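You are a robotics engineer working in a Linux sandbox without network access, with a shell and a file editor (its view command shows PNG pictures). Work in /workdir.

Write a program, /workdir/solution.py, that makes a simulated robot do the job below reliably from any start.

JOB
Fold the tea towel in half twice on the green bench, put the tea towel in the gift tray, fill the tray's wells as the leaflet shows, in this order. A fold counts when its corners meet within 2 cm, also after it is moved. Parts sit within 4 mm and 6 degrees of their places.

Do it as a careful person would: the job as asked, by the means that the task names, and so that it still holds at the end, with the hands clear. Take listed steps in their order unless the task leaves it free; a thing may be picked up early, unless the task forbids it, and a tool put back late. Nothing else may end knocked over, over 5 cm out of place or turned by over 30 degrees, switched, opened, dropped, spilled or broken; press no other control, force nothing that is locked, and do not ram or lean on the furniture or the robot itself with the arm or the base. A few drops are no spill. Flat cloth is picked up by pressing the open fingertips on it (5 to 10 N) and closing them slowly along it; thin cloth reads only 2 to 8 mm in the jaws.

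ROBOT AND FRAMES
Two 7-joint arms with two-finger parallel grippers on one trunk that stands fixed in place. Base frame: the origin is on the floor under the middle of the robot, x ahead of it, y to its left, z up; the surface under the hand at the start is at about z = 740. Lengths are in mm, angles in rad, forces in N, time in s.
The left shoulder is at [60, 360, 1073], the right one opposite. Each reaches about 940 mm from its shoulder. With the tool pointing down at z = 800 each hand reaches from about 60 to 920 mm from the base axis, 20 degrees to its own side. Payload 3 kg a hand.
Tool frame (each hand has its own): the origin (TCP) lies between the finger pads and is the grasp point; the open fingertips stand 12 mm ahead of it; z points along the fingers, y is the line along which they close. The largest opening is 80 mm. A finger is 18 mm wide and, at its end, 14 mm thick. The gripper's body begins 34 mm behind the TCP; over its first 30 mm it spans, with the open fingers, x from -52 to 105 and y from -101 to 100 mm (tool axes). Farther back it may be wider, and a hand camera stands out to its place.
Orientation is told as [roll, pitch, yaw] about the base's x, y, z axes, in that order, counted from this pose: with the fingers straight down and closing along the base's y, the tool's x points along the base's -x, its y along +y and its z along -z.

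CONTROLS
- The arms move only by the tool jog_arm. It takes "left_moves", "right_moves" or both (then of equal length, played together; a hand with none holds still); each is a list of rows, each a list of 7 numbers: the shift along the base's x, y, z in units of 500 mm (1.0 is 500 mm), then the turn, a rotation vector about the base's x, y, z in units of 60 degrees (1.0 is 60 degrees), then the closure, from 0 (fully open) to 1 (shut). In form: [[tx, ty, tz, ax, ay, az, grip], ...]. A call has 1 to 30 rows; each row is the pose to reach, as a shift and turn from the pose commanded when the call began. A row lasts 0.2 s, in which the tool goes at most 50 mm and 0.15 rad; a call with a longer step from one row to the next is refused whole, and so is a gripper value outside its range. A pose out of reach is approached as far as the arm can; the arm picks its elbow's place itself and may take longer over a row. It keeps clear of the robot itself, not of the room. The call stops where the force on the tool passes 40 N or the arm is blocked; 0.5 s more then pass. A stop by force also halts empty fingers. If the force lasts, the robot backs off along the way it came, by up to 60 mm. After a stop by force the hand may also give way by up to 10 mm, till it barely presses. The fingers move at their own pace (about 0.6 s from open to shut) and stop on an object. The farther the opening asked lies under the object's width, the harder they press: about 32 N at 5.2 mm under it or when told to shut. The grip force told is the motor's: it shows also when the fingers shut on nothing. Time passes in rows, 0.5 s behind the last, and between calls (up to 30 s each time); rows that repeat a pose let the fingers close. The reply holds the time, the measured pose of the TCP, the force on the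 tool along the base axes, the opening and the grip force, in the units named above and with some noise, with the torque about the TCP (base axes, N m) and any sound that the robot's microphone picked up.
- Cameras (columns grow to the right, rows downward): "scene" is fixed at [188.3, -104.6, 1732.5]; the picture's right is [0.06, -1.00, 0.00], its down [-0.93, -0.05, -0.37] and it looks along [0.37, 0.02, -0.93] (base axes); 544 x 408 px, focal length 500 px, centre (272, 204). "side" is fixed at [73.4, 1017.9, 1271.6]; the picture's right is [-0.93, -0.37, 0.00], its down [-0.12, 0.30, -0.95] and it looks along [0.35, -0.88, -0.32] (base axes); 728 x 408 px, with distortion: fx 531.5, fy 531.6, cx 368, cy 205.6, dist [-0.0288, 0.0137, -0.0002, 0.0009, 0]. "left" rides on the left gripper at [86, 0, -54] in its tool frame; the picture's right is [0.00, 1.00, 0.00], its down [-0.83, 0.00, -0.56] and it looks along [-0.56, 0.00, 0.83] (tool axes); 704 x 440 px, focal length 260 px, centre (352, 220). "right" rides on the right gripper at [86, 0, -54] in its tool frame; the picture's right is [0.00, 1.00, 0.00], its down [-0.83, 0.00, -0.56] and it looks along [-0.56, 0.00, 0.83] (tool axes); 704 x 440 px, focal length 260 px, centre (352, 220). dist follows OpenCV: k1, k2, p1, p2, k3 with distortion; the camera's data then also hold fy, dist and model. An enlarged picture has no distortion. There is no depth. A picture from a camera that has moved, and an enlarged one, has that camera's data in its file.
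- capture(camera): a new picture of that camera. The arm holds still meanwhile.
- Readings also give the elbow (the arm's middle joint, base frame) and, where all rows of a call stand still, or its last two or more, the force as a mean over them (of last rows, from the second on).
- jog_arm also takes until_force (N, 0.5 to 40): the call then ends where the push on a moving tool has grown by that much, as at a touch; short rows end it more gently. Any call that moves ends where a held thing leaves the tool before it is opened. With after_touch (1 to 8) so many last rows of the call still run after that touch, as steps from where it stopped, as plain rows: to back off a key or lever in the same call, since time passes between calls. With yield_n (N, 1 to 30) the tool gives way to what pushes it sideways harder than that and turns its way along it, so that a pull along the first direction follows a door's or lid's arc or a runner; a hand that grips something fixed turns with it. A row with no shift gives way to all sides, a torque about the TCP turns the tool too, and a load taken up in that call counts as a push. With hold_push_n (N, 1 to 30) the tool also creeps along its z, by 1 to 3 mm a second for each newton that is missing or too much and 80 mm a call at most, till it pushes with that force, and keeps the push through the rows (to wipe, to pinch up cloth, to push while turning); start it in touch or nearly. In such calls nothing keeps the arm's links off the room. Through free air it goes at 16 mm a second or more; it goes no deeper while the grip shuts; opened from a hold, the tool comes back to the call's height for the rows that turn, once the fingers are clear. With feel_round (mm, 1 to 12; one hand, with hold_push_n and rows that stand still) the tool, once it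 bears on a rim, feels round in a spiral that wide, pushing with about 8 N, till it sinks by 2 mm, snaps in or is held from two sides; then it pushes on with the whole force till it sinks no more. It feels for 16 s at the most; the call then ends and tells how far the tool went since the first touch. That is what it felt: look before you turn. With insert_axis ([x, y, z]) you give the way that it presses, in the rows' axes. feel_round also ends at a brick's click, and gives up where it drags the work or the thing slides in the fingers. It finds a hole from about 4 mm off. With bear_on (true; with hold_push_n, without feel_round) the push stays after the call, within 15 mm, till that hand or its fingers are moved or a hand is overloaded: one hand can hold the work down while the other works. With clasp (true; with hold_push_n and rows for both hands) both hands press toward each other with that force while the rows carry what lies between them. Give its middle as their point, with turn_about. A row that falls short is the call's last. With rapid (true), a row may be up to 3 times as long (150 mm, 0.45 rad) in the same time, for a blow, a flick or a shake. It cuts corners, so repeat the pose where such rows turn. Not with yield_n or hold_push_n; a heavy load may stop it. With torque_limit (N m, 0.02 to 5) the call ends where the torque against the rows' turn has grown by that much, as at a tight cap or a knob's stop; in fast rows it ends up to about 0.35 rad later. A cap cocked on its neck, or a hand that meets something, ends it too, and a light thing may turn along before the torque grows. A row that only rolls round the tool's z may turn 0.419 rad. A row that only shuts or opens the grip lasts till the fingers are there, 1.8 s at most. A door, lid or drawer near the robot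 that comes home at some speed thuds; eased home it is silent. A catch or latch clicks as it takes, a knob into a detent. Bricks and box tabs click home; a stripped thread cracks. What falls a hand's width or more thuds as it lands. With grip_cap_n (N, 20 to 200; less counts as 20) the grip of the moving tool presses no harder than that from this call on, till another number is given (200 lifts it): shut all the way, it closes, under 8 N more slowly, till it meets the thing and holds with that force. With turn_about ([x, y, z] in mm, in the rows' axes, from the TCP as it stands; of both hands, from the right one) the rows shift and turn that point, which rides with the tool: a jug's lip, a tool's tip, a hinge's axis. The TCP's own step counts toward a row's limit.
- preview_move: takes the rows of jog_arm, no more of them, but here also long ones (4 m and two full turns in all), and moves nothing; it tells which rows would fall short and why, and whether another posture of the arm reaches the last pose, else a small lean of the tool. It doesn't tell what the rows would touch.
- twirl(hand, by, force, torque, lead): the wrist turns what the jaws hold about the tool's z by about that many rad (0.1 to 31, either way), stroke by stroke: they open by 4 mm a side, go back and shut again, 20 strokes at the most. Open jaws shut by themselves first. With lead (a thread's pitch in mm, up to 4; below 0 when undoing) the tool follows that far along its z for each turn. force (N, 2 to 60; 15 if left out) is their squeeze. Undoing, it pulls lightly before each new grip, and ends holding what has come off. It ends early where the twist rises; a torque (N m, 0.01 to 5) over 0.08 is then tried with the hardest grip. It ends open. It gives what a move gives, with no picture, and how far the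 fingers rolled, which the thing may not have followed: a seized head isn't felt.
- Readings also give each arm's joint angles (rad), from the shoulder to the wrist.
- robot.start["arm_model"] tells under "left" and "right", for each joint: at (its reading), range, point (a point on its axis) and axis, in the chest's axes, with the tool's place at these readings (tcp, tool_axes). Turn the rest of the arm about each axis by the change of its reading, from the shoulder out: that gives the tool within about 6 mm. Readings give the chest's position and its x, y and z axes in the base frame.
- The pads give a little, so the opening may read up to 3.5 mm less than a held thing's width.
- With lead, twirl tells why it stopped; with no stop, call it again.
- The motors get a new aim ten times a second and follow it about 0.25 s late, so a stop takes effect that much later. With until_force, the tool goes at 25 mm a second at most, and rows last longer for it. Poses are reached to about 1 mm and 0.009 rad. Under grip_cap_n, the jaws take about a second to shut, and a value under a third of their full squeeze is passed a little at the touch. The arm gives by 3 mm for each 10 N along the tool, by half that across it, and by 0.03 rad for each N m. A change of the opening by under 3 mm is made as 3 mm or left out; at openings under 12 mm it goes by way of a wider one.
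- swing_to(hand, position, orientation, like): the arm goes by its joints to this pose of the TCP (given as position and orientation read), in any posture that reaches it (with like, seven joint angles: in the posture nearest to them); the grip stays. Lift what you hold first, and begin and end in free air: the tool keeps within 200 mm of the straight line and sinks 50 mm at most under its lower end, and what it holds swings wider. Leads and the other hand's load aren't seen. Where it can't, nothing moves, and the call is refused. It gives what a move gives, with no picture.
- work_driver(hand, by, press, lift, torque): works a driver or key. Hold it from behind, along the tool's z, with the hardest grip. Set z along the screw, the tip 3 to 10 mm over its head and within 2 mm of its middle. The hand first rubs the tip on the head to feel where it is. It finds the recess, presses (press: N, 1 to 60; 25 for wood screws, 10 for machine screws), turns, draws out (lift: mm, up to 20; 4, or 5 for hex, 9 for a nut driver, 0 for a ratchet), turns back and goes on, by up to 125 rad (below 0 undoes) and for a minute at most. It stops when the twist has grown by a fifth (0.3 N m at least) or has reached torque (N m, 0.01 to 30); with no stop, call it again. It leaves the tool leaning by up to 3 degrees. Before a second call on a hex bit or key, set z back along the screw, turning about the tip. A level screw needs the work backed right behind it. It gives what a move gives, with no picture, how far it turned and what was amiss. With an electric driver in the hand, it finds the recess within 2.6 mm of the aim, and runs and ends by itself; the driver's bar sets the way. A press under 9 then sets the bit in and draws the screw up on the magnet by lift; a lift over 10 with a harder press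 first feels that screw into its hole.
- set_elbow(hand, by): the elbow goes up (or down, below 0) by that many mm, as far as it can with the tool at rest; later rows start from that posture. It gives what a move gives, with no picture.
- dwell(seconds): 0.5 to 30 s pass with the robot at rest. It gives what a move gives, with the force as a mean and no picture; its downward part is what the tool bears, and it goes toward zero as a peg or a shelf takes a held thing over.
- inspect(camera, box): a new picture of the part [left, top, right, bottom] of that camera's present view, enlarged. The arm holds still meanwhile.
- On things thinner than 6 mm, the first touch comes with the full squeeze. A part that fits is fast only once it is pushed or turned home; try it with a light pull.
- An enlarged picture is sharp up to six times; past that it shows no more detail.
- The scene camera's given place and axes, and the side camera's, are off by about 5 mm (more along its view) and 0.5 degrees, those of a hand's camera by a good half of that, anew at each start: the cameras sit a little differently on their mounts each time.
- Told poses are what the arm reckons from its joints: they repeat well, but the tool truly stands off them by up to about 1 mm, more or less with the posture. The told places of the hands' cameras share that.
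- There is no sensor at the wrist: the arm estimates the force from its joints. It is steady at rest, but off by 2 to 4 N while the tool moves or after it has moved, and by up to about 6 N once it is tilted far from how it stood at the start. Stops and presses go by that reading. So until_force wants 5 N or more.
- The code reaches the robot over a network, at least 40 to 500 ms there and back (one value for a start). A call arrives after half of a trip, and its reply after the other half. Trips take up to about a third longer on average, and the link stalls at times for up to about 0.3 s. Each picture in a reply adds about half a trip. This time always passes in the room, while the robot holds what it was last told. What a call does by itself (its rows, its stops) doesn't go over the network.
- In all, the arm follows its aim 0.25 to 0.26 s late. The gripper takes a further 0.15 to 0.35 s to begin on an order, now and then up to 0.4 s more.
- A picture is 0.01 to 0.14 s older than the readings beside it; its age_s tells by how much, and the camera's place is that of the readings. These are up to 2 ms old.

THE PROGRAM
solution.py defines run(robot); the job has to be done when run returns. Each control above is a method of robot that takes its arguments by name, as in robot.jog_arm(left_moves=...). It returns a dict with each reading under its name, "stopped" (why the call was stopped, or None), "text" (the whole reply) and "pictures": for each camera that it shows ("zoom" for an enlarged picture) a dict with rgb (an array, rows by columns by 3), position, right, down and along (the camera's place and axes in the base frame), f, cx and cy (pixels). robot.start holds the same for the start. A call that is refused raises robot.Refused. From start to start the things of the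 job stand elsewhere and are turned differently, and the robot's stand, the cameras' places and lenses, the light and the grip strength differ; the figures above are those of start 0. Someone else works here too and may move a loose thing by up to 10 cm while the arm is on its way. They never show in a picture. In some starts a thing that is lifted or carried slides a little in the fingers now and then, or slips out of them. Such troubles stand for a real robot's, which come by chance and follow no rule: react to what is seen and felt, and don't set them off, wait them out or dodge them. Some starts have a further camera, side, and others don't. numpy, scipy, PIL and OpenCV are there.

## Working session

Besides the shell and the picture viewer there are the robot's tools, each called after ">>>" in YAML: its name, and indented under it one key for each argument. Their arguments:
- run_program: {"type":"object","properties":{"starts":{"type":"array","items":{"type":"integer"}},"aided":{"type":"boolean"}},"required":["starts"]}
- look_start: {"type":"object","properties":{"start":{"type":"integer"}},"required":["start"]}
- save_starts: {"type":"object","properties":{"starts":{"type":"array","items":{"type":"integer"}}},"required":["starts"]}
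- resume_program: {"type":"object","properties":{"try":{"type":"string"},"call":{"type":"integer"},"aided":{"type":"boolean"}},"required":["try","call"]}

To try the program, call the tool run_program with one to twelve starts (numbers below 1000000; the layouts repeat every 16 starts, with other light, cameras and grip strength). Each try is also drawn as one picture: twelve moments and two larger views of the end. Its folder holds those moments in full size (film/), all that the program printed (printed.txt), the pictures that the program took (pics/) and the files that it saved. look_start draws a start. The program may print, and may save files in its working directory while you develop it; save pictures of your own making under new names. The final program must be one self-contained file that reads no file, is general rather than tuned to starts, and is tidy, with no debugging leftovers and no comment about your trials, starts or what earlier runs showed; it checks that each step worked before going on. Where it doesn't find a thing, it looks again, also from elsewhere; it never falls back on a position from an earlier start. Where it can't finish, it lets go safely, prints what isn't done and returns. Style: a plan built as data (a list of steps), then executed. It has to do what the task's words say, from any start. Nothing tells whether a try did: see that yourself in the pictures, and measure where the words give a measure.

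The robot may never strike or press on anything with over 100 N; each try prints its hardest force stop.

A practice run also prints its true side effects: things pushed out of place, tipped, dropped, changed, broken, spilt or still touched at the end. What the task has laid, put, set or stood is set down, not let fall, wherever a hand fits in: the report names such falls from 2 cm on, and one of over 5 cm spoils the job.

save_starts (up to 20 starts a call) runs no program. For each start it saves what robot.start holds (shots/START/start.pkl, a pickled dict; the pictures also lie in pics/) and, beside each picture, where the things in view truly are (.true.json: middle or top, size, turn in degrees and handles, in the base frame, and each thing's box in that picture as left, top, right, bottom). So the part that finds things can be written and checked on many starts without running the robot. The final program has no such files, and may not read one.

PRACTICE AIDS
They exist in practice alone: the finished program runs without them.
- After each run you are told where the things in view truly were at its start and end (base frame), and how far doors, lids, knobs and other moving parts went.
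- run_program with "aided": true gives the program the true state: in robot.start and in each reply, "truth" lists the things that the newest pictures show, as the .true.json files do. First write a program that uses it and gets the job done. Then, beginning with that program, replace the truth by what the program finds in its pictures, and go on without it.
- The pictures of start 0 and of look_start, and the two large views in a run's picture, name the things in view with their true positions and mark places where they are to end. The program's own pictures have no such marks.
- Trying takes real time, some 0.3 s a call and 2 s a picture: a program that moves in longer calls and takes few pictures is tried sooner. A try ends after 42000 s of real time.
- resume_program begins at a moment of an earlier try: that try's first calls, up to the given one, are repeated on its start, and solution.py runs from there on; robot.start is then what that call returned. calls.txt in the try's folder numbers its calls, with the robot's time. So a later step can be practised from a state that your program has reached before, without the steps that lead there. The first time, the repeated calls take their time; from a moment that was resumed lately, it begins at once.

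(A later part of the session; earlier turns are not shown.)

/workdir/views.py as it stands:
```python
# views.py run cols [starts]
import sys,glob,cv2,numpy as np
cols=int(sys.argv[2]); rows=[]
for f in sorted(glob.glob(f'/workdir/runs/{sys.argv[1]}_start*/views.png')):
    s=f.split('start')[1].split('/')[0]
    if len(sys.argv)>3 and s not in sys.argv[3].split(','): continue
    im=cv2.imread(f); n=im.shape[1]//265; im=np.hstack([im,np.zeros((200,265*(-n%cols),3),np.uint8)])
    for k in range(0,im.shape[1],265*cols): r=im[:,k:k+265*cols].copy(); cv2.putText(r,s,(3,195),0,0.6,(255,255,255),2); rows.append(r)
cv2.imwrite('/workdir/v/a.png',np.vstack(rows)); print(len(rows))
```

```bash
cd /workdir; for d in runs/054*; do echo $d; grep -h "^##" $d/log.txt | grep -vE "pinch|hang" | cut -c4-130; done; python views.py 054 7
```

```text
runs/054_start0
#5 rapid 1
#21 draw 384 l c0 [39 74] w5.3 r c2 [ 47 196] w3.2 open 0.38
#46 draw 465 l c3 [ 35 218] w3.1 r c1 [ 37 246] w3.4 open 0.47
#71 draw 506 l c2 [ 43 251] w2.7 r c0 [ 52 172] w3.5 open 0.47
#87 open 420 l c2 [ 39 219] w3.6 r c0 [ 49 211] w2.4 open 0.45
#92 opened box 495 263 area 51 lack [93, 7, 134, 36] open 0.47 near 216 far -47 R 117 L 61 skew 16 z[16  0  8  7]
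#109 draw 510 l c2 [ 29 245] w3.1 r c0 [ 25 221] w3.8 open 0.46
#122 open 420 l c2 [ 27 226] w3.5 r c0 [ 24 171] w3.8 open 0.4
#127 opened box 478 249 area 44 lack [108, 6, 116, 11] open 0.42 near 216 far 18 R 144 L 62 skew 75 z[11  0  0 10]
#144 draw 510 l c2 [ 29 265] w3.1 r c0 [ 30 267] w3.4 open 0.53
#162 open 406 l c2 [ 19 245] w1.8 r c1 [ 28 178] w3.1 open 0.76
#167 opened box 423 313 area 83 lack [34, 6, 50, 5] open 0.8 near 121 far 34 R 114 L 36 skew -35 z[0 0 0 1]
#177 s1 same box 436 297 area 79 lack [41, 13, 48, 21] open 0.76 near 109 far 23 R 122 L 82 skew -30 z[0 0 0 0]
#185 swept box 454 324 area 92 lack [33, 4, 52, 25] open 0.89 near 91 far -4 R 89 L 31 skew -10 z[0 0 0 9]
runs/054_start12
#5 rapid 1
#21 draw 441 l c2 [ 85 154] w3.9 r c0 [ 30 215] w3.4 open 0.5
#46 draw 510 l c1 [ 33 264] w3.9 r c3 [ 30 271] w10.1 open 0.53
#58 open 382 l c0 [ 31 210] w3.9 r c3 [ 26 279] w9.8 open 0.78
#63 opened box 435 328 area 85 lack [73, 15, 10, 5] open 0.82 near 10 far 26 R 1 L 99 skew 26 z[0 0 0 7]
#72 TROUBLE the left hand stayed 336 mm short: None 0 l c0 [ 68 220] w79.8 r c3 [ 97 295] w79.5 open 0.69
runs/054_start13
#5 rapid 0
#22 draw 499 l c3 [ 29 249] w2.3 r c1 [ 36 293] w2.7 open 0.53
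#40 open 420 l c3 [ 44 269] w1.6 r c0 [ 39 256] w2.7 open 0.85
#45 opened box 454 322 area 92 lack [8, 33, 44, 9] open 0.89 near -2 far 45 R 59 L 45 skew -80 z[2 0 3 0]
#55 s1 same box 463 277 area 83 lack [14, 22, 20, 11] open 0.8 near -3 far 20 R 114 L 126 skew -39 z[4 0 3 0]
#63 swept box 461 293 area 89 lack [14, 19, 7, 4] open 0.85 near -7 far 2 R 63 L 102 skew -25 z[2 0 0 0]
#66 TROUBLE the left hand stayed 231 mm short: stopped in row 5 (right hand): the held thing left the tool; the commanded pose 
#75 trouble box 456 205 area 44 lack [19, 135, 19, 4] open 0.43 near 351 far -25 R 120 L 72 skew 97 z[1 0 0 0]
#91 draw 510 l c2 [ 42 279] w2.3 r c0 [ 39 279] w3.2 open 0.57
#104 open 404 l c3 [ 36 206] w2.5 r c0 [ 25 272] w3.1 open 0.83
#109 opened box 465 328 area 90 lack [51, 36, 19, 1] open 0.86 near 9 far 25 R 18 L 133 skew -23 z[10  0 12  0]
#119 s1 flip box 460 273 area 80 lack [19, 12, 13, 13] open 0.78 near 12 far -5 R 98 L 93 skew 17 z[0 8 0 4]
#128 swept box 486 346 area 89 lack [116, 30, 8, 25] open 0.88 near 26 far -6 R 1 L 84 skew 84 z[   0 -112    0    3]
#144 draw 472 l c3 [ 73 163] w1.6 r c1 [ 20 249] w3.2 open 0.52
#157 open 367 l c2 [43 52] w5.6 r c1 [ 21 266] w3.1 open 0.37
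#162 opened box 435 246 area 43 lack [93, 15, 141, 16] open 0.42 near 156 far 24 R 26 L 286 skew -112 z[2 0 6 9]
runs/054_start16
#5 rapid 0
#21 draw 434 l c0 [60 84] w4.2 r c2 [ 40 280] w2.7 open 0.47
#46 draw 510 l c3 [ 15 255] w2.7 r c1 [  9 267] w3.4 open 0.51
#59 open 409 l c2 [ 38 258] w3.0 r c1 [  6 278] w3.4 open 0.85
#64 opened box 453 306 area 89 lack [29, 10, 7, 5] open 0.86 near -3 far 5 R 39 L 51 skew 15 z[0 2 0 7]
#68 TROUBLE empty 0 l c2 [ 91 262] w50.2 r c1 [ 82 245] w50.2 open 0.89
runs/054_start22
#5 rapid 1
#22 draw 510 l c3 [ 48 230] w1.7 r c1 [ 33 278] w2.5 open 0.55
#35 open 366 l c2 [ 38 253] w3.1 r c1 [ 31 272] w2.2 open 0.77
#40 opened box 453 319 area 86 lack [39, 9, 16, 33] open 0.8 near 3 far 44 R 61 L 52 skew 52 z[ 0  0  6 11]
#50 s1 same box 455 289 area 82 lack [41, 26, 8, 51] open 0.76 near -0 far 42 R 86 L 124 skew 44 z[ 0  0 14  0]
#58 swept box 457 306 area 90 lack [14, 38, 3, 29] open 0.85 near -0 far 14 R 51 L 87 skew -0 z[0 0 0 0]
#67 TROUBLE the left hand stayed 401 mm short: None 0 l c3 [272 430] w79.5 r c0 [245 396] w79.5 open 0.89
#73 trouble box 462 304 area 92 lack [9, 12, 9, 2] open 0.89 near -2 far 3 R 50 L 64 skew -11 z[3 0 8 2]
#83 s1 flip box 469 265 area 78 lack [10, 13, 18, 14] open 0.74 near 7 far -2 R 80 L 96 skew 12 z[18  8  1  5]
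#91 swept box 468 247 area 78 lack [7, 3, 7, 12] open 0.75 near 0 far -3 R 86 L 96 skew 12 z[20  6  0  4]
#107 draw 510 l c3 [ 23 252] w2.8 r c1 [ 29 259] w2.5 open 0.52
#120 open 368 l c2 [ 22 260] w3.1 r c1 [ 29 221] w2.5 open 0.72
#125 opened box 440 287 area 78 lack [17, 4, 15, 27] open 0.76 near 29 far 20 R 95 L 56 skew 7 z[ 0  0  0 15]
#135 s1 same box 451 267 area 72 lack [51, 33, 4, 17] open 0.68 near -1 far 30 R 41 L 169 skew 18 z[0 0 0 0]
#143 swept box 476 298 area 88 lack [4, 56, 9, 22] open 0.82 near -0 far 35 R 20 L 110 skew -9 z[0 0 0 0]
#152 TROUBLE the left hand stayed 399 mm short: None 0 l c3 [258 394] w80.1 r c0 [235 352] w80.1 open 0.89
#158 trouble box 462 302 area 92 lack [7, 4, 41, 3] open 0.89 near 33 far -0 R 98 L 56 skew -63 z[0 0 6 2]
runs/054_start4
#5 rapid 1
#23 draw 455 l c0 [ 41 142] w4.7 r c2 [ 37 237] w2.6 open 0.38
#48 draw 510 l c3 [ 27 272] w2.9 r c1 [ 23 266] w3.1 open 0.54
#60 open 381 l c2 [ 40 236] w2.9 r c1 [ 28 275] w2.9 open 0.84
#65 opened box 459 320 area 90 lack [51, 1, 12, 18] open 0.88 near 1 far 9 R 29 L 64 skew 28 z[ 0  0  0 13]
#75 s1 same box 461 286 area 85 lack [16, 16, 15, 17] open 0.79 near -2 far -1 R 108 L 92 skew 23 z[0 0 1 0]
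#84 swept box 465 295 area 93 lack [7, 2, 5, 8] open 0.88 near -7 far -6 R 61 L 63 skew 1 z[0 0 0 0]
#94 s1 flip box 465 265 area 81 lack [4, 6, 19, 9] open 0.79 near 4 far -9 R 84 L 119 skew 9 z[4 6 0 0]
#103 swept box 477 287 area 81 lack [22, 6, 81, 19] open 0.79 near 15 far -9 R 100 L 121 skew -2 z[-38   6   0   0]
#113 s1 flip box 466 283 area 85 lack [2, 28, 5, 10] open 0.81 near -4 far 3 R 95 L 125 skew -44 z[6 4 0 0]
#118 swept box 471 277 area 83 lack [3, 25, 8, 5] open 0.79 near -3 far -1 R 95 L 129 skew -49 z[6 4 0 0]
#122 TROUBLE empty 0 l c3 [ 69 190] w49.9 r c0 [ 61 237] w49.9 open 0.8
#128 trouble box 468 278 area 84 lack [3, 24, 11, 6] open 0.8 near -3 far 0 R 90 L 129 skew -47 z[10  4  0  0]
#132 TROUBLE empty 0 l c3 [ 68 194] w49.9 r c0 [ 60 226] w49.9 open 0.8
#138 trouble box 470 272 area 83 lack [4, 23, 12, 7] open 0.8 near -1 far 0 R 98 L 124 skew -45 z[13  4  0  0]
runs/054_start6
#5 rapid 1
#21 draw 418 l c3 [23 95] w3.2 r c1 [23 54] w4.5 open 0.28
#46 draw 323 l c1 [41 65] w3.5 r c3 [19 27] w3.6 open 0.27
#72 draw 473 l c3 [ 87 130] w4.8 r c1 [ 32 225] w2.5 open 0.48
#88 open 420 l c2 [114 149] w10.9 r c0 [ 35 263] w2.8 open 0.51
#93 opened box 463 295 area 56 lack [145, 3, 93, 3] open 0.53 near 144 far 114 R 22 L 217 skew -56 z[ 6  0 10  0]
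#96 TROUBLE no corner of the towel is where it should lie 0 l c0 [135 344] w79.9 r c1 [568 580] w79.8 open 0.53
#102 trouble box 463 295 area 56 lack [145, 3, 93, 3] open 0.53 near 144 far 114 R 22 L 217 skew -56 z[ 6  0 10  0]
#105 TROUBLE no corner of the towel is where it should lie 0 l c0 [135 345] w79.9 r c1 [568 579] w79.8 open 0.53
#111 trouble box 463 295 area 56 lack [145, 3, 94, 4] open 0.53 near 144 far 114 R 22 L 217 skew -56 z[ 6  0 10  0]
#114 TROUBLE no corner of the towel is where it should lie 0 l c0 [135 344] w79.9 r c1 [568 579] w79.8 open 0.53
#120 trouble box 463 295 area 56 lack [145, 3, 93, 3] open 0.53 near 144 far 114 R 22 L 217 skew -56 z[ 6  0 10  0]
#123 TROUBLE no corner of the towel is where it should lie 0 l c0 [135 344] w79.9 r c1 [568 579] w79.8 open 0.53
#129 trouble box 463 295 area 57 lack [145, 3, 93, 3] open 0.53 near 144 far 114 R 22 L 217 skew -56 z[ 6  0 10  0]
#132 TROUBLE no corner of the towel is where it should lie 0 l c0 [135 344] w79.9 r c1 [568 579] w79.8 open 0.53
#138 trouble box 463 295 area 56 lack [145, 3, 93, 3] open 0.53 near 144 far 114 R 22 L 217 skew -56 z[ 6  0 10  0]
#141 TROUBLE no corner of the towel is where it should lie 0 l c0 [135 344] w79.9 r c1 [568 579] w79.8 open 0.53
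#147 trouble box 463 295 area 56 lack [145, 3, 93, 3] open 0.53 near 144 far 114 R 22 L 217 skew -56 z[ 6  0 10  0]
#150 TROUBLE no corner of the towel is where it should lie 0 l c0 [135 344] w79.9 r c1 [569 580] w79.8 open 0.53
#156 trouble box 463 295 area 56 lack [145, 3, 93, 3] open 0.53 near 144 far 114 R 22 L 217 skew -56 z[ 6  0 10  0]
#159 TROUBLE no corner of the towel is where it should lie 0 l c0 [135 344] w79.9 r c1 [568 580] w79.8 open 0.53
#165 trouble box 461 295 area 56 lack [145, 2, 94, 4] open 0.53 near 144 far 114 R 22 L 217 skew -56 z[ 6  0 10  0]
#168 TROUBLE no corner of the towel is where it should lie 0 l c0 [135 344] w79.9 r c1 [569 580] w79.8 open 0.53
#174 trouble box 463 295 area 56 lack [145, 2, 95, 4] open 0.53 near 144 far 114 R 22 L 217 skew -56 z[ 6  0 10  0]
#177 TROUBLE no corner of the towel is where it should lie 0 l c0 [135 344] w79.9 r c1 [568 579] w79.8 open 0.53
#183 trouble box 464 295 area 56 lack [145, 4, 94, 4] open 0.53 near 144 far 114 R 22 L 217 skew -56 z[ 6  0 10  0]
runs/054_start9
#5 rapid 1
#21 draw 349 l c0 [53 99] w4.6 r c2 [57 80] w3.4 open 0.23
#46 draw 426 l c0 [ 36 166] w3.4 r c2 [ 16 193] w4.0 open 0.41
#71 draw 505 l c1 [ 35 258] w2.4 r c3 [ 57 313] w1.6 open 0.54
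#90 open 399 l c1 [ 23 257] w2.5 r c2 [ 37 251] w2.5 open 0.79
#95 opened box 455 312 area 88 lack [19, 5, 34, 17] open 0.83 near 6 far 9 R 59 L 61 skew -17 z[14  0  1  0]
#105 s1 flip box 484 264 area 80 lack [1, 30, 29, 31] open 0.78 near 47 far -1 R 61 L 54 skew -33 z[-82 -61   0   8]
#114 TROUBLE the towel is not in view 0 l c3 [1188 1218] w79.5 r c2 [1093 1106] w80.0 open 0.2
12
```

View /workdir/v/a.png

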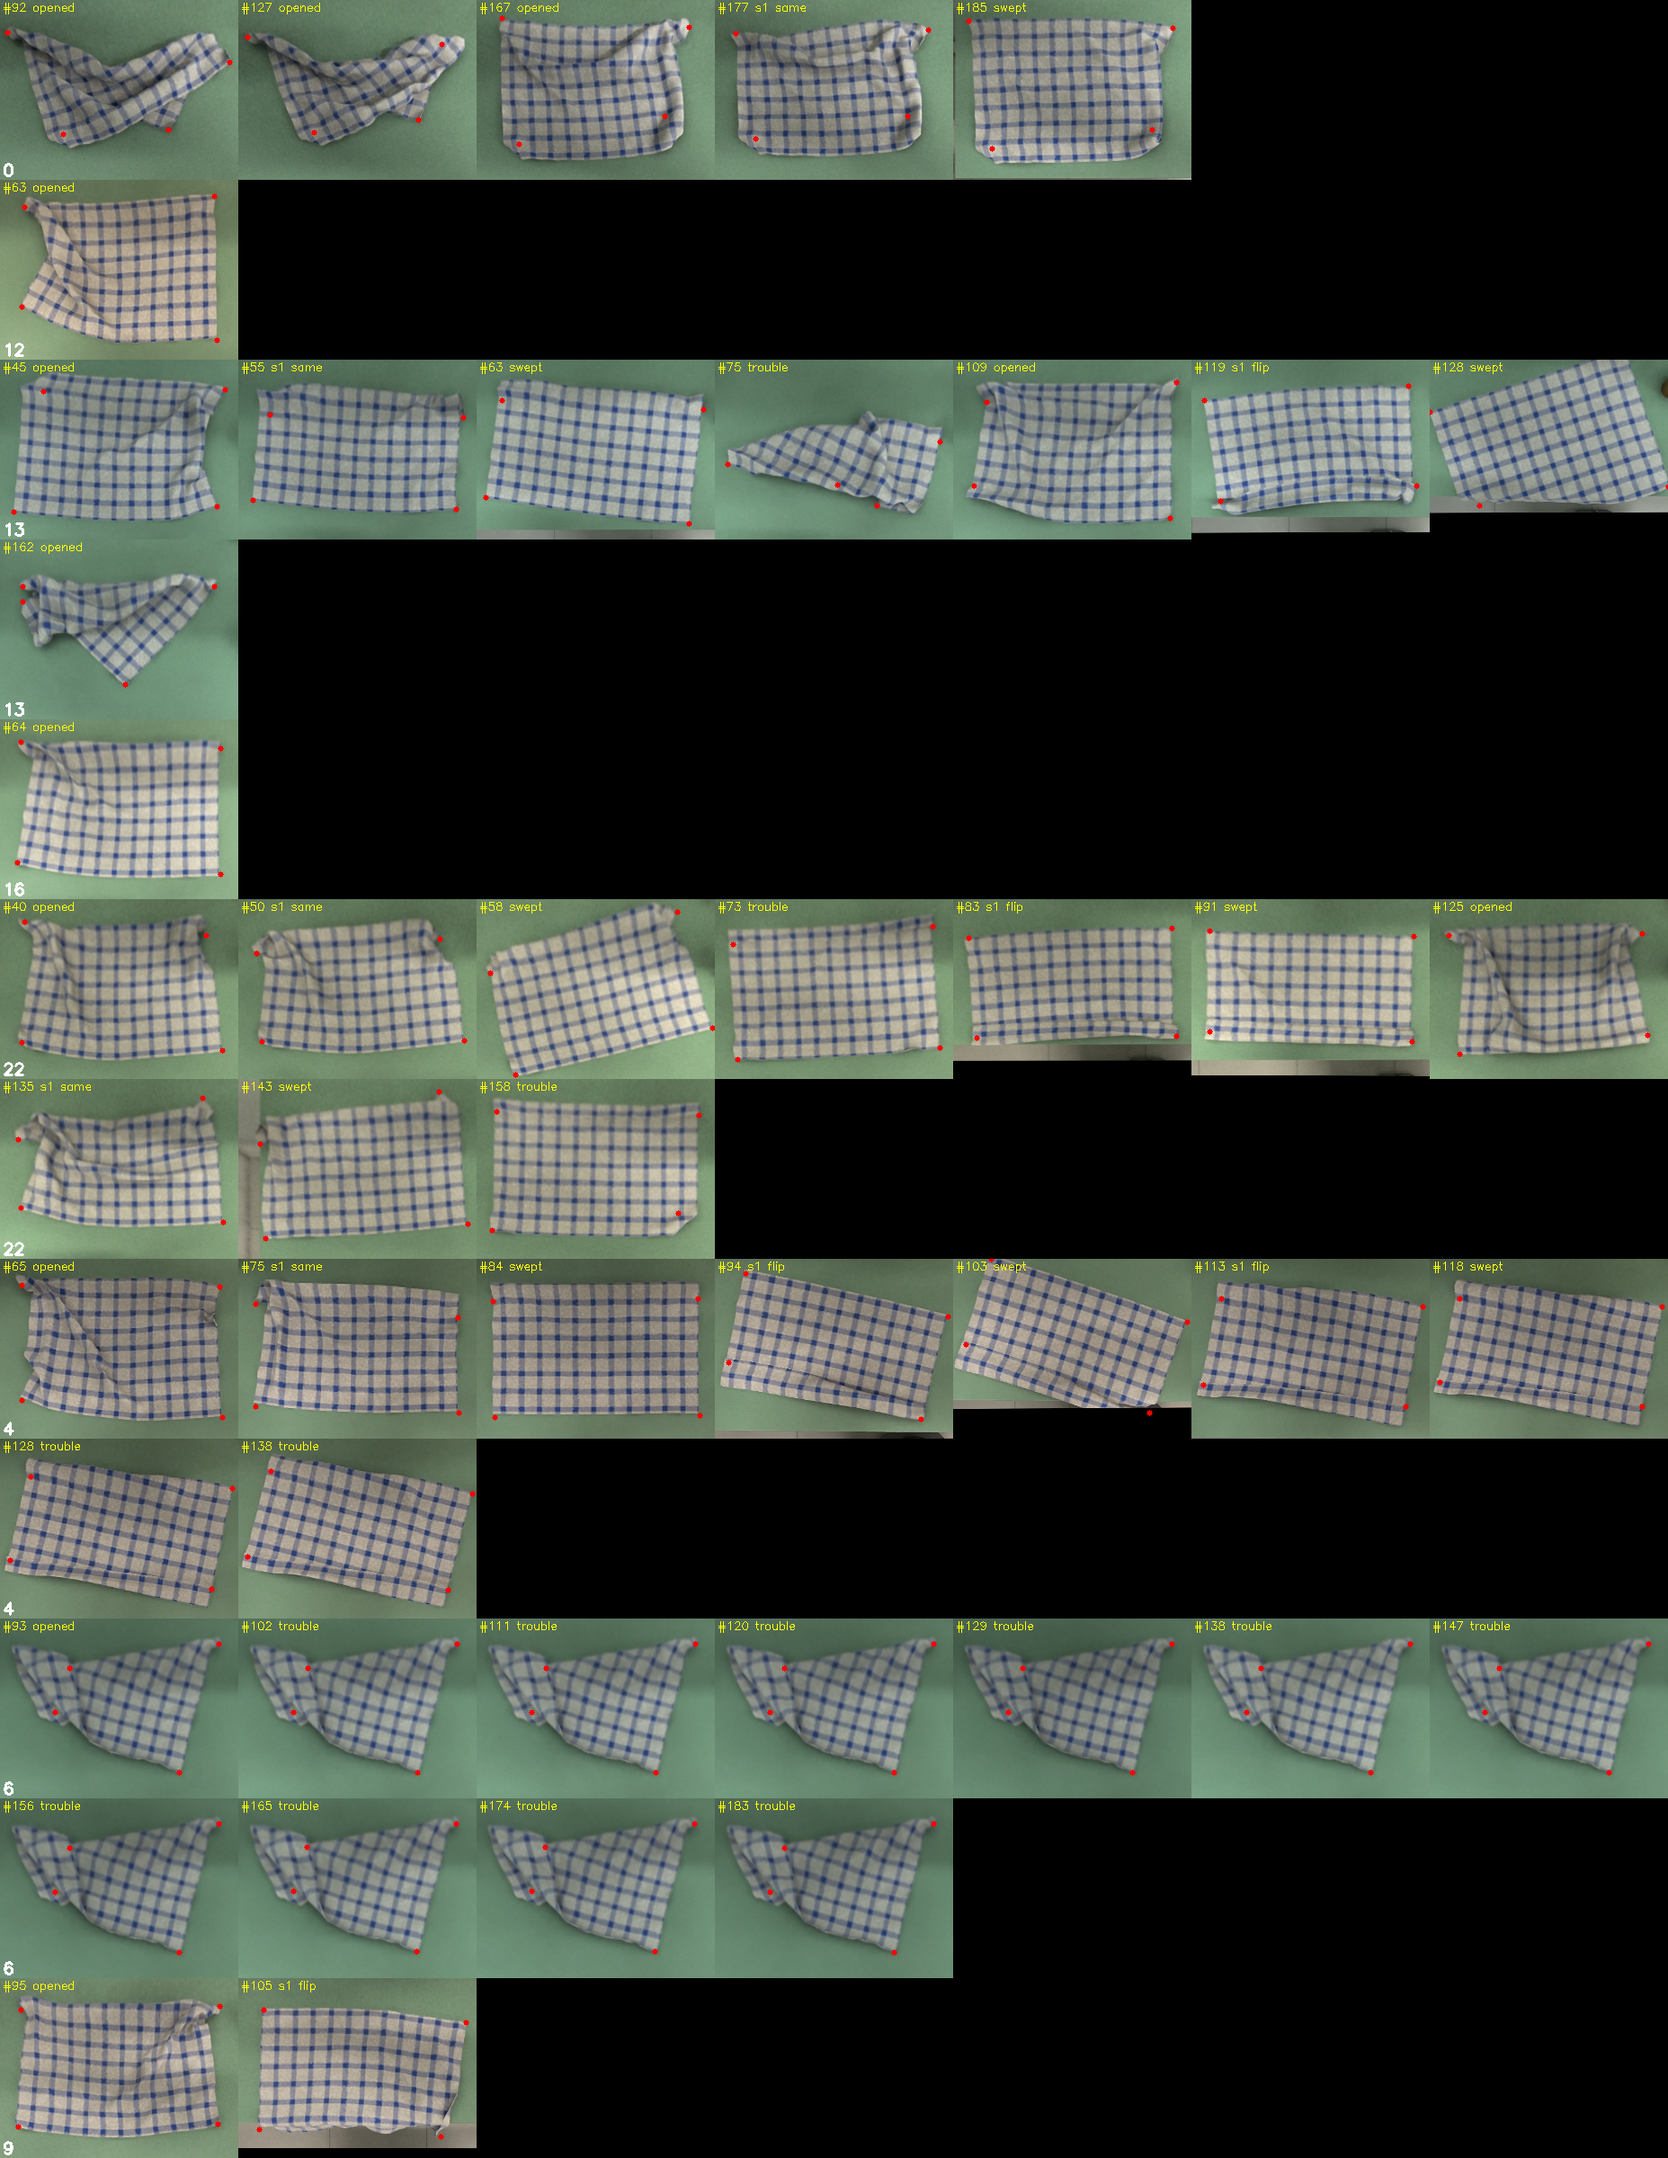

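```bash
cd /workdir; wc -l src/*.py exp/*.py; cat src/a_base.py
```

```text
   189 src/a_base.py
   124 src/b_see.py
   106 src/c_parts.py
    96 src/d_cloth.py
    45 src/e_cell.py
   211 src/f_job.py
   123 src/g_fold.py
   173 src/h_pack.py
    73 exp/common.py
    29 exp/dbg.py
    14 exp/e1.py
    28 exp/e10.py
    20 exp/e11.py
    13 exp/e12.py
    15 exp/e13.py
    20 exp/e14.py
    29 exp/e2.py
    31 exp/e3.py
    17 exp/e4.py
    12 exp/e5.py
    12 exp/e6.py
    19 exp/e7.py
    18 exp/e8.py
    21 exp/e9.py
    16 exp/f1.py
    11 exp/f2.py
    17 exp/f3.py
    42 exp/g1.py
    19 exp/g2.py
    31 exp/g3.py
    15 exp/g4.py
    32 exp/g5.py
    38 exp/g6.py
    42 exp/g7.py
    24 exp/g8.py
    11 exp/g9.py
    25 exp/h1.py
    10 exp/h2.py
     7 exp/h3.py
     6 exp/h4.py
    17 exp/h5.py
   118 exp/lib.py
    34 exp/p1.py
    21 exp/s1.py
    24 exp/s2.py
    11 exp/t1.py
    41 exp/t2.py
    17 exp/t3.py
    33 exp/t4.py
    73 exp/t5.py
  2173 total
"""Fold the tea towel twice, lay it in the gift tray and fill the tray's wells.

Lengths are in mm and angles in rad, in the base frame.  A pose is the vector
[x, y, z, yaw, lean_x, lean_y]: the hand is turned by yaw about the vertical
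and its fingers then swing from straight down towards (lean_x, lean_y).
"""
import math
from collections import namedtuple

import cv2
import numpy as np
from scipy import ndimage, optimize, signal
from scipy.spatial.transform import Rotation

HANDS = ('left', 'right')
SHOULDER = {'left': np.array([60.0, 360.0]), 'right': np.array([60.0, -360.0])}
BENCH = 740.0           # height of the bench top
TOUCH = BENCH + 13      # height of the TCP with the fingertips on the bench
REACH = 765.0           # from the shoulder, fingers straight down on the bench
WRIST_TRAVEL = 2.65     # to either side of its middle
FINGERS_DOWN = np.diag([-1.0, 1.0, -1.0])


class Trouble(Exception):
    """A step did not have the effect that it should have."""


# ---------------------------------------------------------------- geometry

def vec(*values):
    return np.array(values, float)


def norm(v):
    return float(np.linalg.norm(v))


def unit(v):
    return np.asarray(v, float) / max(norm(v), 1e-9)


def heading(angle):
    return vec(math.cos(angle), math.sin(angle))


def angle_of(v):
    return math.atan2(v[1], v[0])


def across(v):
    return vec(-v[1], v[0])


def nearest_turn(angle, to, period=2 * math.pi):
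    return angle + period * round((to - angle) / period)


def pose(xy, z, yaw=0.0, lean=(0.0, 0.0)):
    return vec(xy[0], xy[1], z, yaw, lean[0], lean[1])


def shifted(p, dx=0.0, dy=0.0, dz=0.0):
    return p + vec(dx, dy, dz, 0, 0, 0)


def at_height(p, z):
    return shifted(p, dz=z - p[2])


def tool_axes(p):
    turn = Rotation.from_rotvec([p[5], -p[4], 0]) * Rotation.from_rotvec([0, 0, p[3]])
    return turn.as_matrix() @ FINGERS_DOWN


def read_axes(orientation):
    return Rotation.from_euler('xyz', orientation).as_matrix() @ FINGERS_DOWN


def reach_limits(z):
    """How near to and far from its shoulder a hand gets at this height, fingers straight down."""
    return (np.interp(z, [760, 830, 980, 1100], [250, 325, 325, 200]),
            np.interp(z, [900, 1100, 1250, 1350], [REACH, 735, 665, 595]))


def within_reach(hand, p):
    out = p[:2] - SHOULDER[hand]
    nearest, farthest = reach_limits(p[2])
    return nearest - 25 < norm(out) - 170 * p[4:] @ unit(out) < farthest + 5


def airborne(hand, xy, z, yaw=0.0, lean=(0.0, 0.0)):
    """A pose that leans further outwards or inwards as far as the arm needs to get there."""
    out = np.asarray(xy, float) - SHOULDER[hand]
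    wrist = norm(out) - 200 * unit(out) @ lean
    more = (wrist - np.clip(wrist, *reach_limits(z))) / 200
    return pose(xy, z, yaw, lean + unit(out) * np.clip(more, -0.5, 0.7))


def easy_yaw(hand, xy):
    """The yaw that has the wrist in the middle of its travel."""
    return angle_of(np.asarray(xy)[:2] - SHOULDER[hand]) + (-0.785 if hand == 'left' else 0.785)


# ---------------------------------------------------------------- the robot

class Arms:
    """Moves the hands along poses and keeps their latest readings."""

    def __init__(self, robot):
        self.robot = robot
        self.reading = dict(robot.start)
        self.aim = {hand: pose((0, 0), 0) for hand in HANDS}
        self.aim = {hand: self.measured(hand) for hand in HANDS}
        self.opening = {hand: 80.0 if self.width(hand) > 40 else 0.0 for hand in HANDS}

    def width(self, hand):
        return float(self.reading[hand + '_width'])

    def force(self, hand):
        return np.array(self.reading[hand + '_ft_force'], float)

    def measured(self, hand):
        axes = read_axes(self.reading[hand + '_orientation'])
        lean = unit(axes[:2, 2]) * math.acos(min(1.0, -axes[2, 2]))
        rest = Rotation.from_rotvec([-lean[1], lean[0], 0]).as_matrix() @ axes
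        yaw = nearest_turn(angle_of(-rest[:2, 0]), self.aim[hand][3])
        return vec(*self.reading[hand + '_position'], yaw, *lean)

    def jog(self, steps, **options):
        """One call: steps maps a hand to its rows, each a pose and an opening."""
        moves = {}
        for hand, rows in steps.items():
            start = self.aim[hand]
            back = tool_axes(start).T
            moves[hand + '_moves'] = [
                [*map(float, (p[:3] - start[:3]) / 500),
                 *map(float, Rotation.from_matrix(tool_axes(p) @ back).as_rotvec() / (math.pi / 3)),
                 float(np.clip(1 - opening / 80, 0, 1))]
                for p, opening in rows]
        reply = self.robot.jog_arm(**moves, **options)
        self.reading.update(reply)
        cut_short = reply['stopped'] or 'hold_push_n' in options or 'out of reach' in reply['text']
        for hand, rows in steps.items():
            self.aim[hand], self.opening[hand] = rows[-1][0].copy(), rows[-1][1]
            here = self.measured(hand)
            if 'hold_push_n' in options:
                self.aim[hand] = shifted(here, dz=-0.3 * max(0.0, self.force(hand)[2]))
            elif cut_short or norm(here[:3] - self.aim[hand][:3]) > 8:
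                self.aim[hand] = here
        return reply['stopped']

    def move(self, step=45.0, rest=0, opening=None, options=None, **ways):
        """Takes each named hand through its poses, together; tells what stopped them."""
        ways = {hand: [self.aim[hand], *np.atleast_2d(way)] for hand, way in ways.items()}
        rows = {hand: [] for hand in ways}
        for leg in range(1, len(next(iter(ways.values())))):
            spans = [way[leg] - way[leg - 1] for way in ways.values()]
            count = max(math.ceil(max(norm(s[:3]) / step, (abs(s[3]) + norm(s[4:])) / 0.14, 1))
                        for s in spans)
            for hand, span in zip(ways, spans):
                rows[hand] += [ways[hand][leg - 1] + span * (i + 1) / count for i in range(count)]
        for hand in rows:
            width = self.opening[hand] if opening is None else opening
            rows[hand] = [(p, width) for p in rows[hand] + rows[hand][-1:] * rest]
        while any(rows.values()):
            count = min(30, *(self.rows_in_one_call(hand, rows[hand]) for hand in rows))
            stopped = self.jog({hand: rows[hand][:count] for hand in rows}, **(options or {}))
            if stopped:
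                return stopped
            rows = {hand: rows[hand][count:] for hand in rows}
            if any(r and norm(r[0][0][:3] - self.aim[hand][:3]) > 49 for hand, r in rows.items()):
                return 'out of reach'
        return None

    def rows_in_one_call(self, hand, rows):
        turned = [abs(p[3] - self.aim[hand][3]) > 2.6 for p, _ in rows]
        return turned.index(True) if any(turned) else len(rows)

    def go(self, within=12.0, **how):
        """A move that has to arrive."""
        stopped = self.move(**how)
        for hand in HANDS:
            if hand in how:
                miss = norm(self.measured(hand)[:3] - np.atleast_2d(how[hand])[-1][:3])
                if miss > within:
                    raise Trouble(f'the {hand} hand stayed {miss:.0f} mm short: {stopped}')

    def set_jaws(self, opening, *hands, **options):
        self.jog({hand: [(self.aim[hand], opening)] for hand in hands}, **options)
```

```bash
cd /workdir; cat src/f_job.py
```

```text
# Where to pinch, the line along which the fingers close, their opening, the way in which
# the cloth leads from there to the other hand, and whether the fingertips stand on it.
Pinch = namedtuple('Pinch', 'spot closing opening lead on_cloth', defaults=[True])


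class Towel:
    """Spreading and folding; the towel is always laid by drawing it along as it comes down."""

    def __init__(self, cell):
        self.cell, self.arms = cell, cell.arms
        near_hem = max(cell.near + np.interp(cell.near, [330, 430], [45, 20]), 305)
        self.hems = {-1: near_hem, 1: near_hem + SHORT}
        self.lay_ends = {-1: self.hems[-1] + 22, 1: self.hems[1]}
        reach = SHOULDER['right'][1] + math.sqrt(REACH ** 2 - (self.hems[1] - 40 - SHOULDER['right'][0]) ** 2)
        self.right_y = np.clip(reach - 20, cell.left_edge - 690, cell.left_edge - 530)
        self.middle = vec(near_hem + SHORT / 2, self.right_y + LONG / 2)

    # -- looking

    def outline(self, hand, step=2.0):
        cell = self.cell
        return Outline(TopView(cell.picture(hand), (cell.near - 20, cell.right_edge),
                               (cell.near + 560, cell.left_edge + 20), step=step))

    def overview(self, xy=None, height=420.0):
        """The outline from above, by the right hand's camera unless that hand holds the towel."""
        cell = self.cell
        xy = self.middle if xy is None else xy
        if self.arms.opening['right'] == 0:
            cell.travel(left=cell.viewpoint('left', xy, height, ahead=0.45))
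            return self.outline('left')
        cell.travel(left=cell.rest_pose('left'),
                    right=cell.viewpoint('right', (xy[0], min(xy[1], self.right_y + 130)), height, ahead=0.5))
        return self.outline('right', 1.5)

    def close_look(self, places, yaws):
        cell = self.cell
        cell.travel(**{hand: cell.viewpoint(hand, xy, 200, yaws[hand]) for hand, xy in places.items()})
        return {hand: self.outline(hand, 1.5) for hand in places}

    # -- the hands on the cloth

    def stance(self, hand, pinch, turn=0.0):
        """The pose for a pinch, leaning only about the line along which the fingers close."""
        out = pinch.spot - SHOULDER[hand]
        side = across(pinch.closing) * math.copysign(1, across(pinch.closing) @ out)
        lean = min(0.55, max(0.0, norm(out) - REACH) / 170 / max(0.2, side @ unit(out)))
        easy = easy_yaw(hand, pinch.spot)
        if lean > 0.22:
            yaw = nearest_turn(angle_of(-side), easy)
        else:
            yaw = nearest_turn(angle_of(side), easy - turn / 2, math.pi)
        return pose(pinch.spot, TOUCH + 5, yaw, side * lean)

    def press(self, strokes, push=7.0, settle=3):
        """With the fingertips pressed down, takes each hand through its shifts and openings."""
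        rows = {}
        for hand, stroke in strokes.items():
            start = self.arms.aim[hand]
            rows[hand] = [(start, self.arms.opening[hand])] * settle
            rows[hand] += [(shifted(start, *shift), opening) for shift, opening in stroke]
        return self.arms.jog(rows, hold_push_n=push)

    def pinch(self, pinches, rise=0.0, slack=0.0):
        """Pinches the cloth up; tells for each hand the yaw that has it leading inwards."""
        stances, yaws = {}, {}
        for hand, pinch in pinches.items():
            turn = nearest_turn(angle_of(-OUTWARDS[hand]) - angle_of(pinch.lead), 0)
            stances[hand] = shifted(self.stance(hand, pinch, turn), dz=rise if pinch.on_cloth else 0)
            easy = easy_yaw(hand, self.middle + OUTWARDS[hand] * LONG / 2)
            yaws[hand] = np.clip(stances[hand][3] + turn, easy - WRIST_TRAVEL + 0.5, easy + WRIST_TRAVEL - 0.5)
            self.arms.opening[hand] = pinch.opening
        self.cell.travel(**stances)
        strokes = {hand: [(pinch.lead * slack * shift, pinch.opening * part)
                          for shift, part in [(0.33, 1), (0.67, 1), (1, 1), (1, 0.5), (1, 0)][0 if slack else 3:]]
                   for hand, pinch in pinches.items() if pinch.on_cloth}
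        if strokes:
            self.press(strokes, settle=3 + round(rise / 3))
        for hand in pinches.keys() - strokes.keys():
            self.arms.move(step=2, **{hand: shifted(stances[hand], dz=-3.7)})
            self.arms.set_jaws(0, hand)
        if not all(1.5 < self.arms.width(hand) < 20 for hand in pinches):
            raise Trouble('the towel is not between the fingers')
        return yaws

    def check_hold(self, *hands):
        for hand in hands:
            if self.arms.width(hand) < 0.6:
                raise Trouble(f'the towel has slipped out of the {hand} hand')

    def lift(self, starts):
        rises = {}
        for hand, start in starts.items():
            here = self.arms.aim[hand]
            rises[hand] = airborne(hand, here[:2], (here[2] + start[2]) / 2, here[3])
        self.arms.go(step=40, rest=2, within=25, **{hand: [rises[hand], starts[hand]] for hand in starts})
        self.check_hold(*starts)

    def path(self, hand, end, way, length, drag):
        """The poses that lay hanging cloth of this length behind the hand."""
        profile = [(length + drag, length + 20), (length, length - 30), (length / 2, length / 2 - 18),
                   (35, 24), (0, 9)]
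        return [airborne(hand, end[:2] - way * back, TOUCH + high, end[3]) for back, high in profile]

    def lay(self, ends, way, length, drag=70.0):
        """Lifts the towel clear and lays it, moving along way, until the hands are at ends."""
        paths = {hand: self.path(hand, end, way, length, drag) for hand, end in ends.items()}
        self.lift({hand: path[0] for hand, path in paths.items()})
        self.arms.go(step=30, **{hand: path[1:] for hand, path in paths.items()})
        self.check_hold(*ends)

    def stretch_and_lay(self, yaws, way, inset, longest):
        """Pulls the hanging towel taut between the hands and lays it across the bench."""
        arms = self.arms
        span = np.clip(norm(arms.aim['left'][:2] - arms.aim['right'][:2]) - 15, 300, longest - 15)
        ends = {'right': pose((self.lay_ends[way], self.right_y + inset), 0, yaws['right']),
                'left': pose((self.lay_ends[way], self.right_y + inset + span), 0, yaws['left'])}
        self.lift({hand: self.path(hand, end, vec(way, 0), SHORT - 20, 50)[0] for hand, end in ends.items()})
        arms.move(step=10, options={'until_force': 5.5}, left=shifted(arms.aim['left'], dy=longest - span))
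        self.check_hold(*HANDS)
        taut = arms.aim['left'][1] - arms.aim['right'][1]
        ends['left'][1] = ends['right'][1] + 0.96 * taut
        arms.go(step=30, **{hand: self.path(hand, end, vec(way, 0), SHORT - 20, 50) for hand, end in ends.items()})
        self.check_hold(*HANDS)
        return taut

    def let_go(self, *hands):
        """Opens just above the bench and rises."""
        arms = self.arms
        hands = [hand for hand in hands if arms.opening[hand] < 80]
        if hands:
            arms.move(**{hand: at_height(arms.aim[hand], max(arms.aim[hand][2], TOUCH + 7)) for hand in hands})
            arms.set_jaws(80, *hands)
            arms.move(**{hand: shifted(arms.aim[hand], dz=50) for hand in hands})

    def smooth_out(self, slide):
        """Both hands press down, open their pleats and stroke them out to the sides."""
        away = unit(self.arms.aim['left'][:2] - self.arms.aim['right'][:2])
        self.press({hand: [(side * away * s, 40.0) for s in np.linspace(0, slide, 7)]
                    for hand, side in zip(HANDS, (1, -1))}, push=5.0)
        self.arms.move(**{hand: shifted(self.arms.aim[hand], dz=50) for hand in HANDS})
        self.arms.opening.update(left=80.0, right=80.0)

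    # -- spreading

    def take_tips(self, tips, rise=0.0):
        """Gathers each tip from both sides, after a close look at it."""
        looks = {hand: nearest_turn(angle_of(inwards), easy_yaw(hand, tip), math.pi)
                 for hand, (tip, inwards) in tips.items()}
        outlines = self.close_look({hand: tip + 15 * inwards for hand, (tip, inwards) in tips.items()}, looks)
        pinches = {}
        for hand, (tip, inwards) in tips.items():
            tip, inwards = outlines[hand].tip(-inwards, tip, 45)
            spot, half = outlines[hand].cross_section(tip + 40 * inwards, across(inwards))
            if half >= 28:
                pinches[hand] = Pinch(spot, across(inwards), np.clip(2 * half - 22, 42, 80), inwards)
            else:
                pinches[hand] = Pinch(spot - 10 * inwards, across(inwards), 79.0, inwards, False)
        return self.pinch(pinches, rise)

    def take_hem(self, corners, gather=False, inset=42):
        """Pinches a straight edge near both of its ends."""
        along = unit(corners['left'][0] - corners['right'][0])
        normal = across(along) * math.copysign(1, across(along) @ corners['left'][1])
        looks = {hand: nearest_turn(angle_of(normal), easy_yaw(hand, tip), math.pi)
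                 for hand, (tip, _) in corners.items()}
        outlines = self.close_look({hand: tip + 40 * inwards for hand, (tip, inwards) in corners.items()}, looks)
        pinches = {}
        for hand, (tip, inwards) in corners.items():
            lead = along * (1 if hand == 'right' else -1)
            tip, inwards = outlines[hand].tip(-inwards, tip, 45)
            if gather:
                spot, half = outlines[hand].cross_section(tip + 36 * inwards, across(inwards))
                pinches[hand] = Pinch(spot, across(inwards), 44.0, lead)
            else:
                spot = outlines[hand].room_for_fingers(tip + inset * lead + 20 * normal, lead, 44)
                pinches[hand] = Pinch(spot, lead, 44.0, lead)
        return self.pinch(pinches, slack=0.0 if gather else 22.0)

    def draw_diagonal(self, tip, rise):
        """Hung from one tip, the towel ends in the opposite corner; it is stretched between the two."""
        yaws = self.take_tips({'left': tip}, rise)
        end = pose((self.middle[0], self.right_y + 490), 0, yaws['left'])
        self.lay({'left': end}, vec(0, 1), 490, 40)
        self.cell.travel(right=self.cell.viewpoint('right', end[:2] - vec(0, 420), 300, 0.8))
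        yaws.update(self.take_tips({'right': self.outline('right').tip(vec(0, -1))}))
        return self.stretch_and_lay(yaws, -1, 0, 510)

    def upper_corner(self, outline):
        """Of the corners that the diagonal lay shows, the one whose stripes run on over the middle."""
        corners = [outline.tip(unit(vec(1, 0) + 0.5 * OUTWARDS[hand])) for hand in HANDS]
        upper = outline.weave(vec(self.lay_ends[-1] + 95, (corners[0][0][1] + corners[1][0][1]) / 2))
        unlike = [abs(nearest_turn(outline.weave(tip + 55 * inwards) - upper, 0, math.pi / 2))
                  for tip, inwards in corners]
        return corners[int(np.argmin([max(u, 0.14) - 1e-4 * c[0][0] for u, c in zip(unlike, corners)]))]

    def turn_open(self, outline, corner):
        """Turns the upper corner over like a page and lays the towel from its long edge."""
        if corner[0][1] > self.right_y + 240:
            tips, yaws = {'left': corner}, {'right': self.arms.aim['right'][3]}
            far_end = self.arms.aim['right'][:2] - vec(0, 35)
        else:
            tips, yaws = {'right': corner, 'left': outline.tip(vec(0, 1))}, {}
            far_end = tips['left'][0]
            self.let_go('right')
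        if norm(far_end - corner[0]) < 395:
            return None
        yaws.update(self.take_tips(tips))
        return self.stretch_and_lay(yaws, 1, 20, 420)
```

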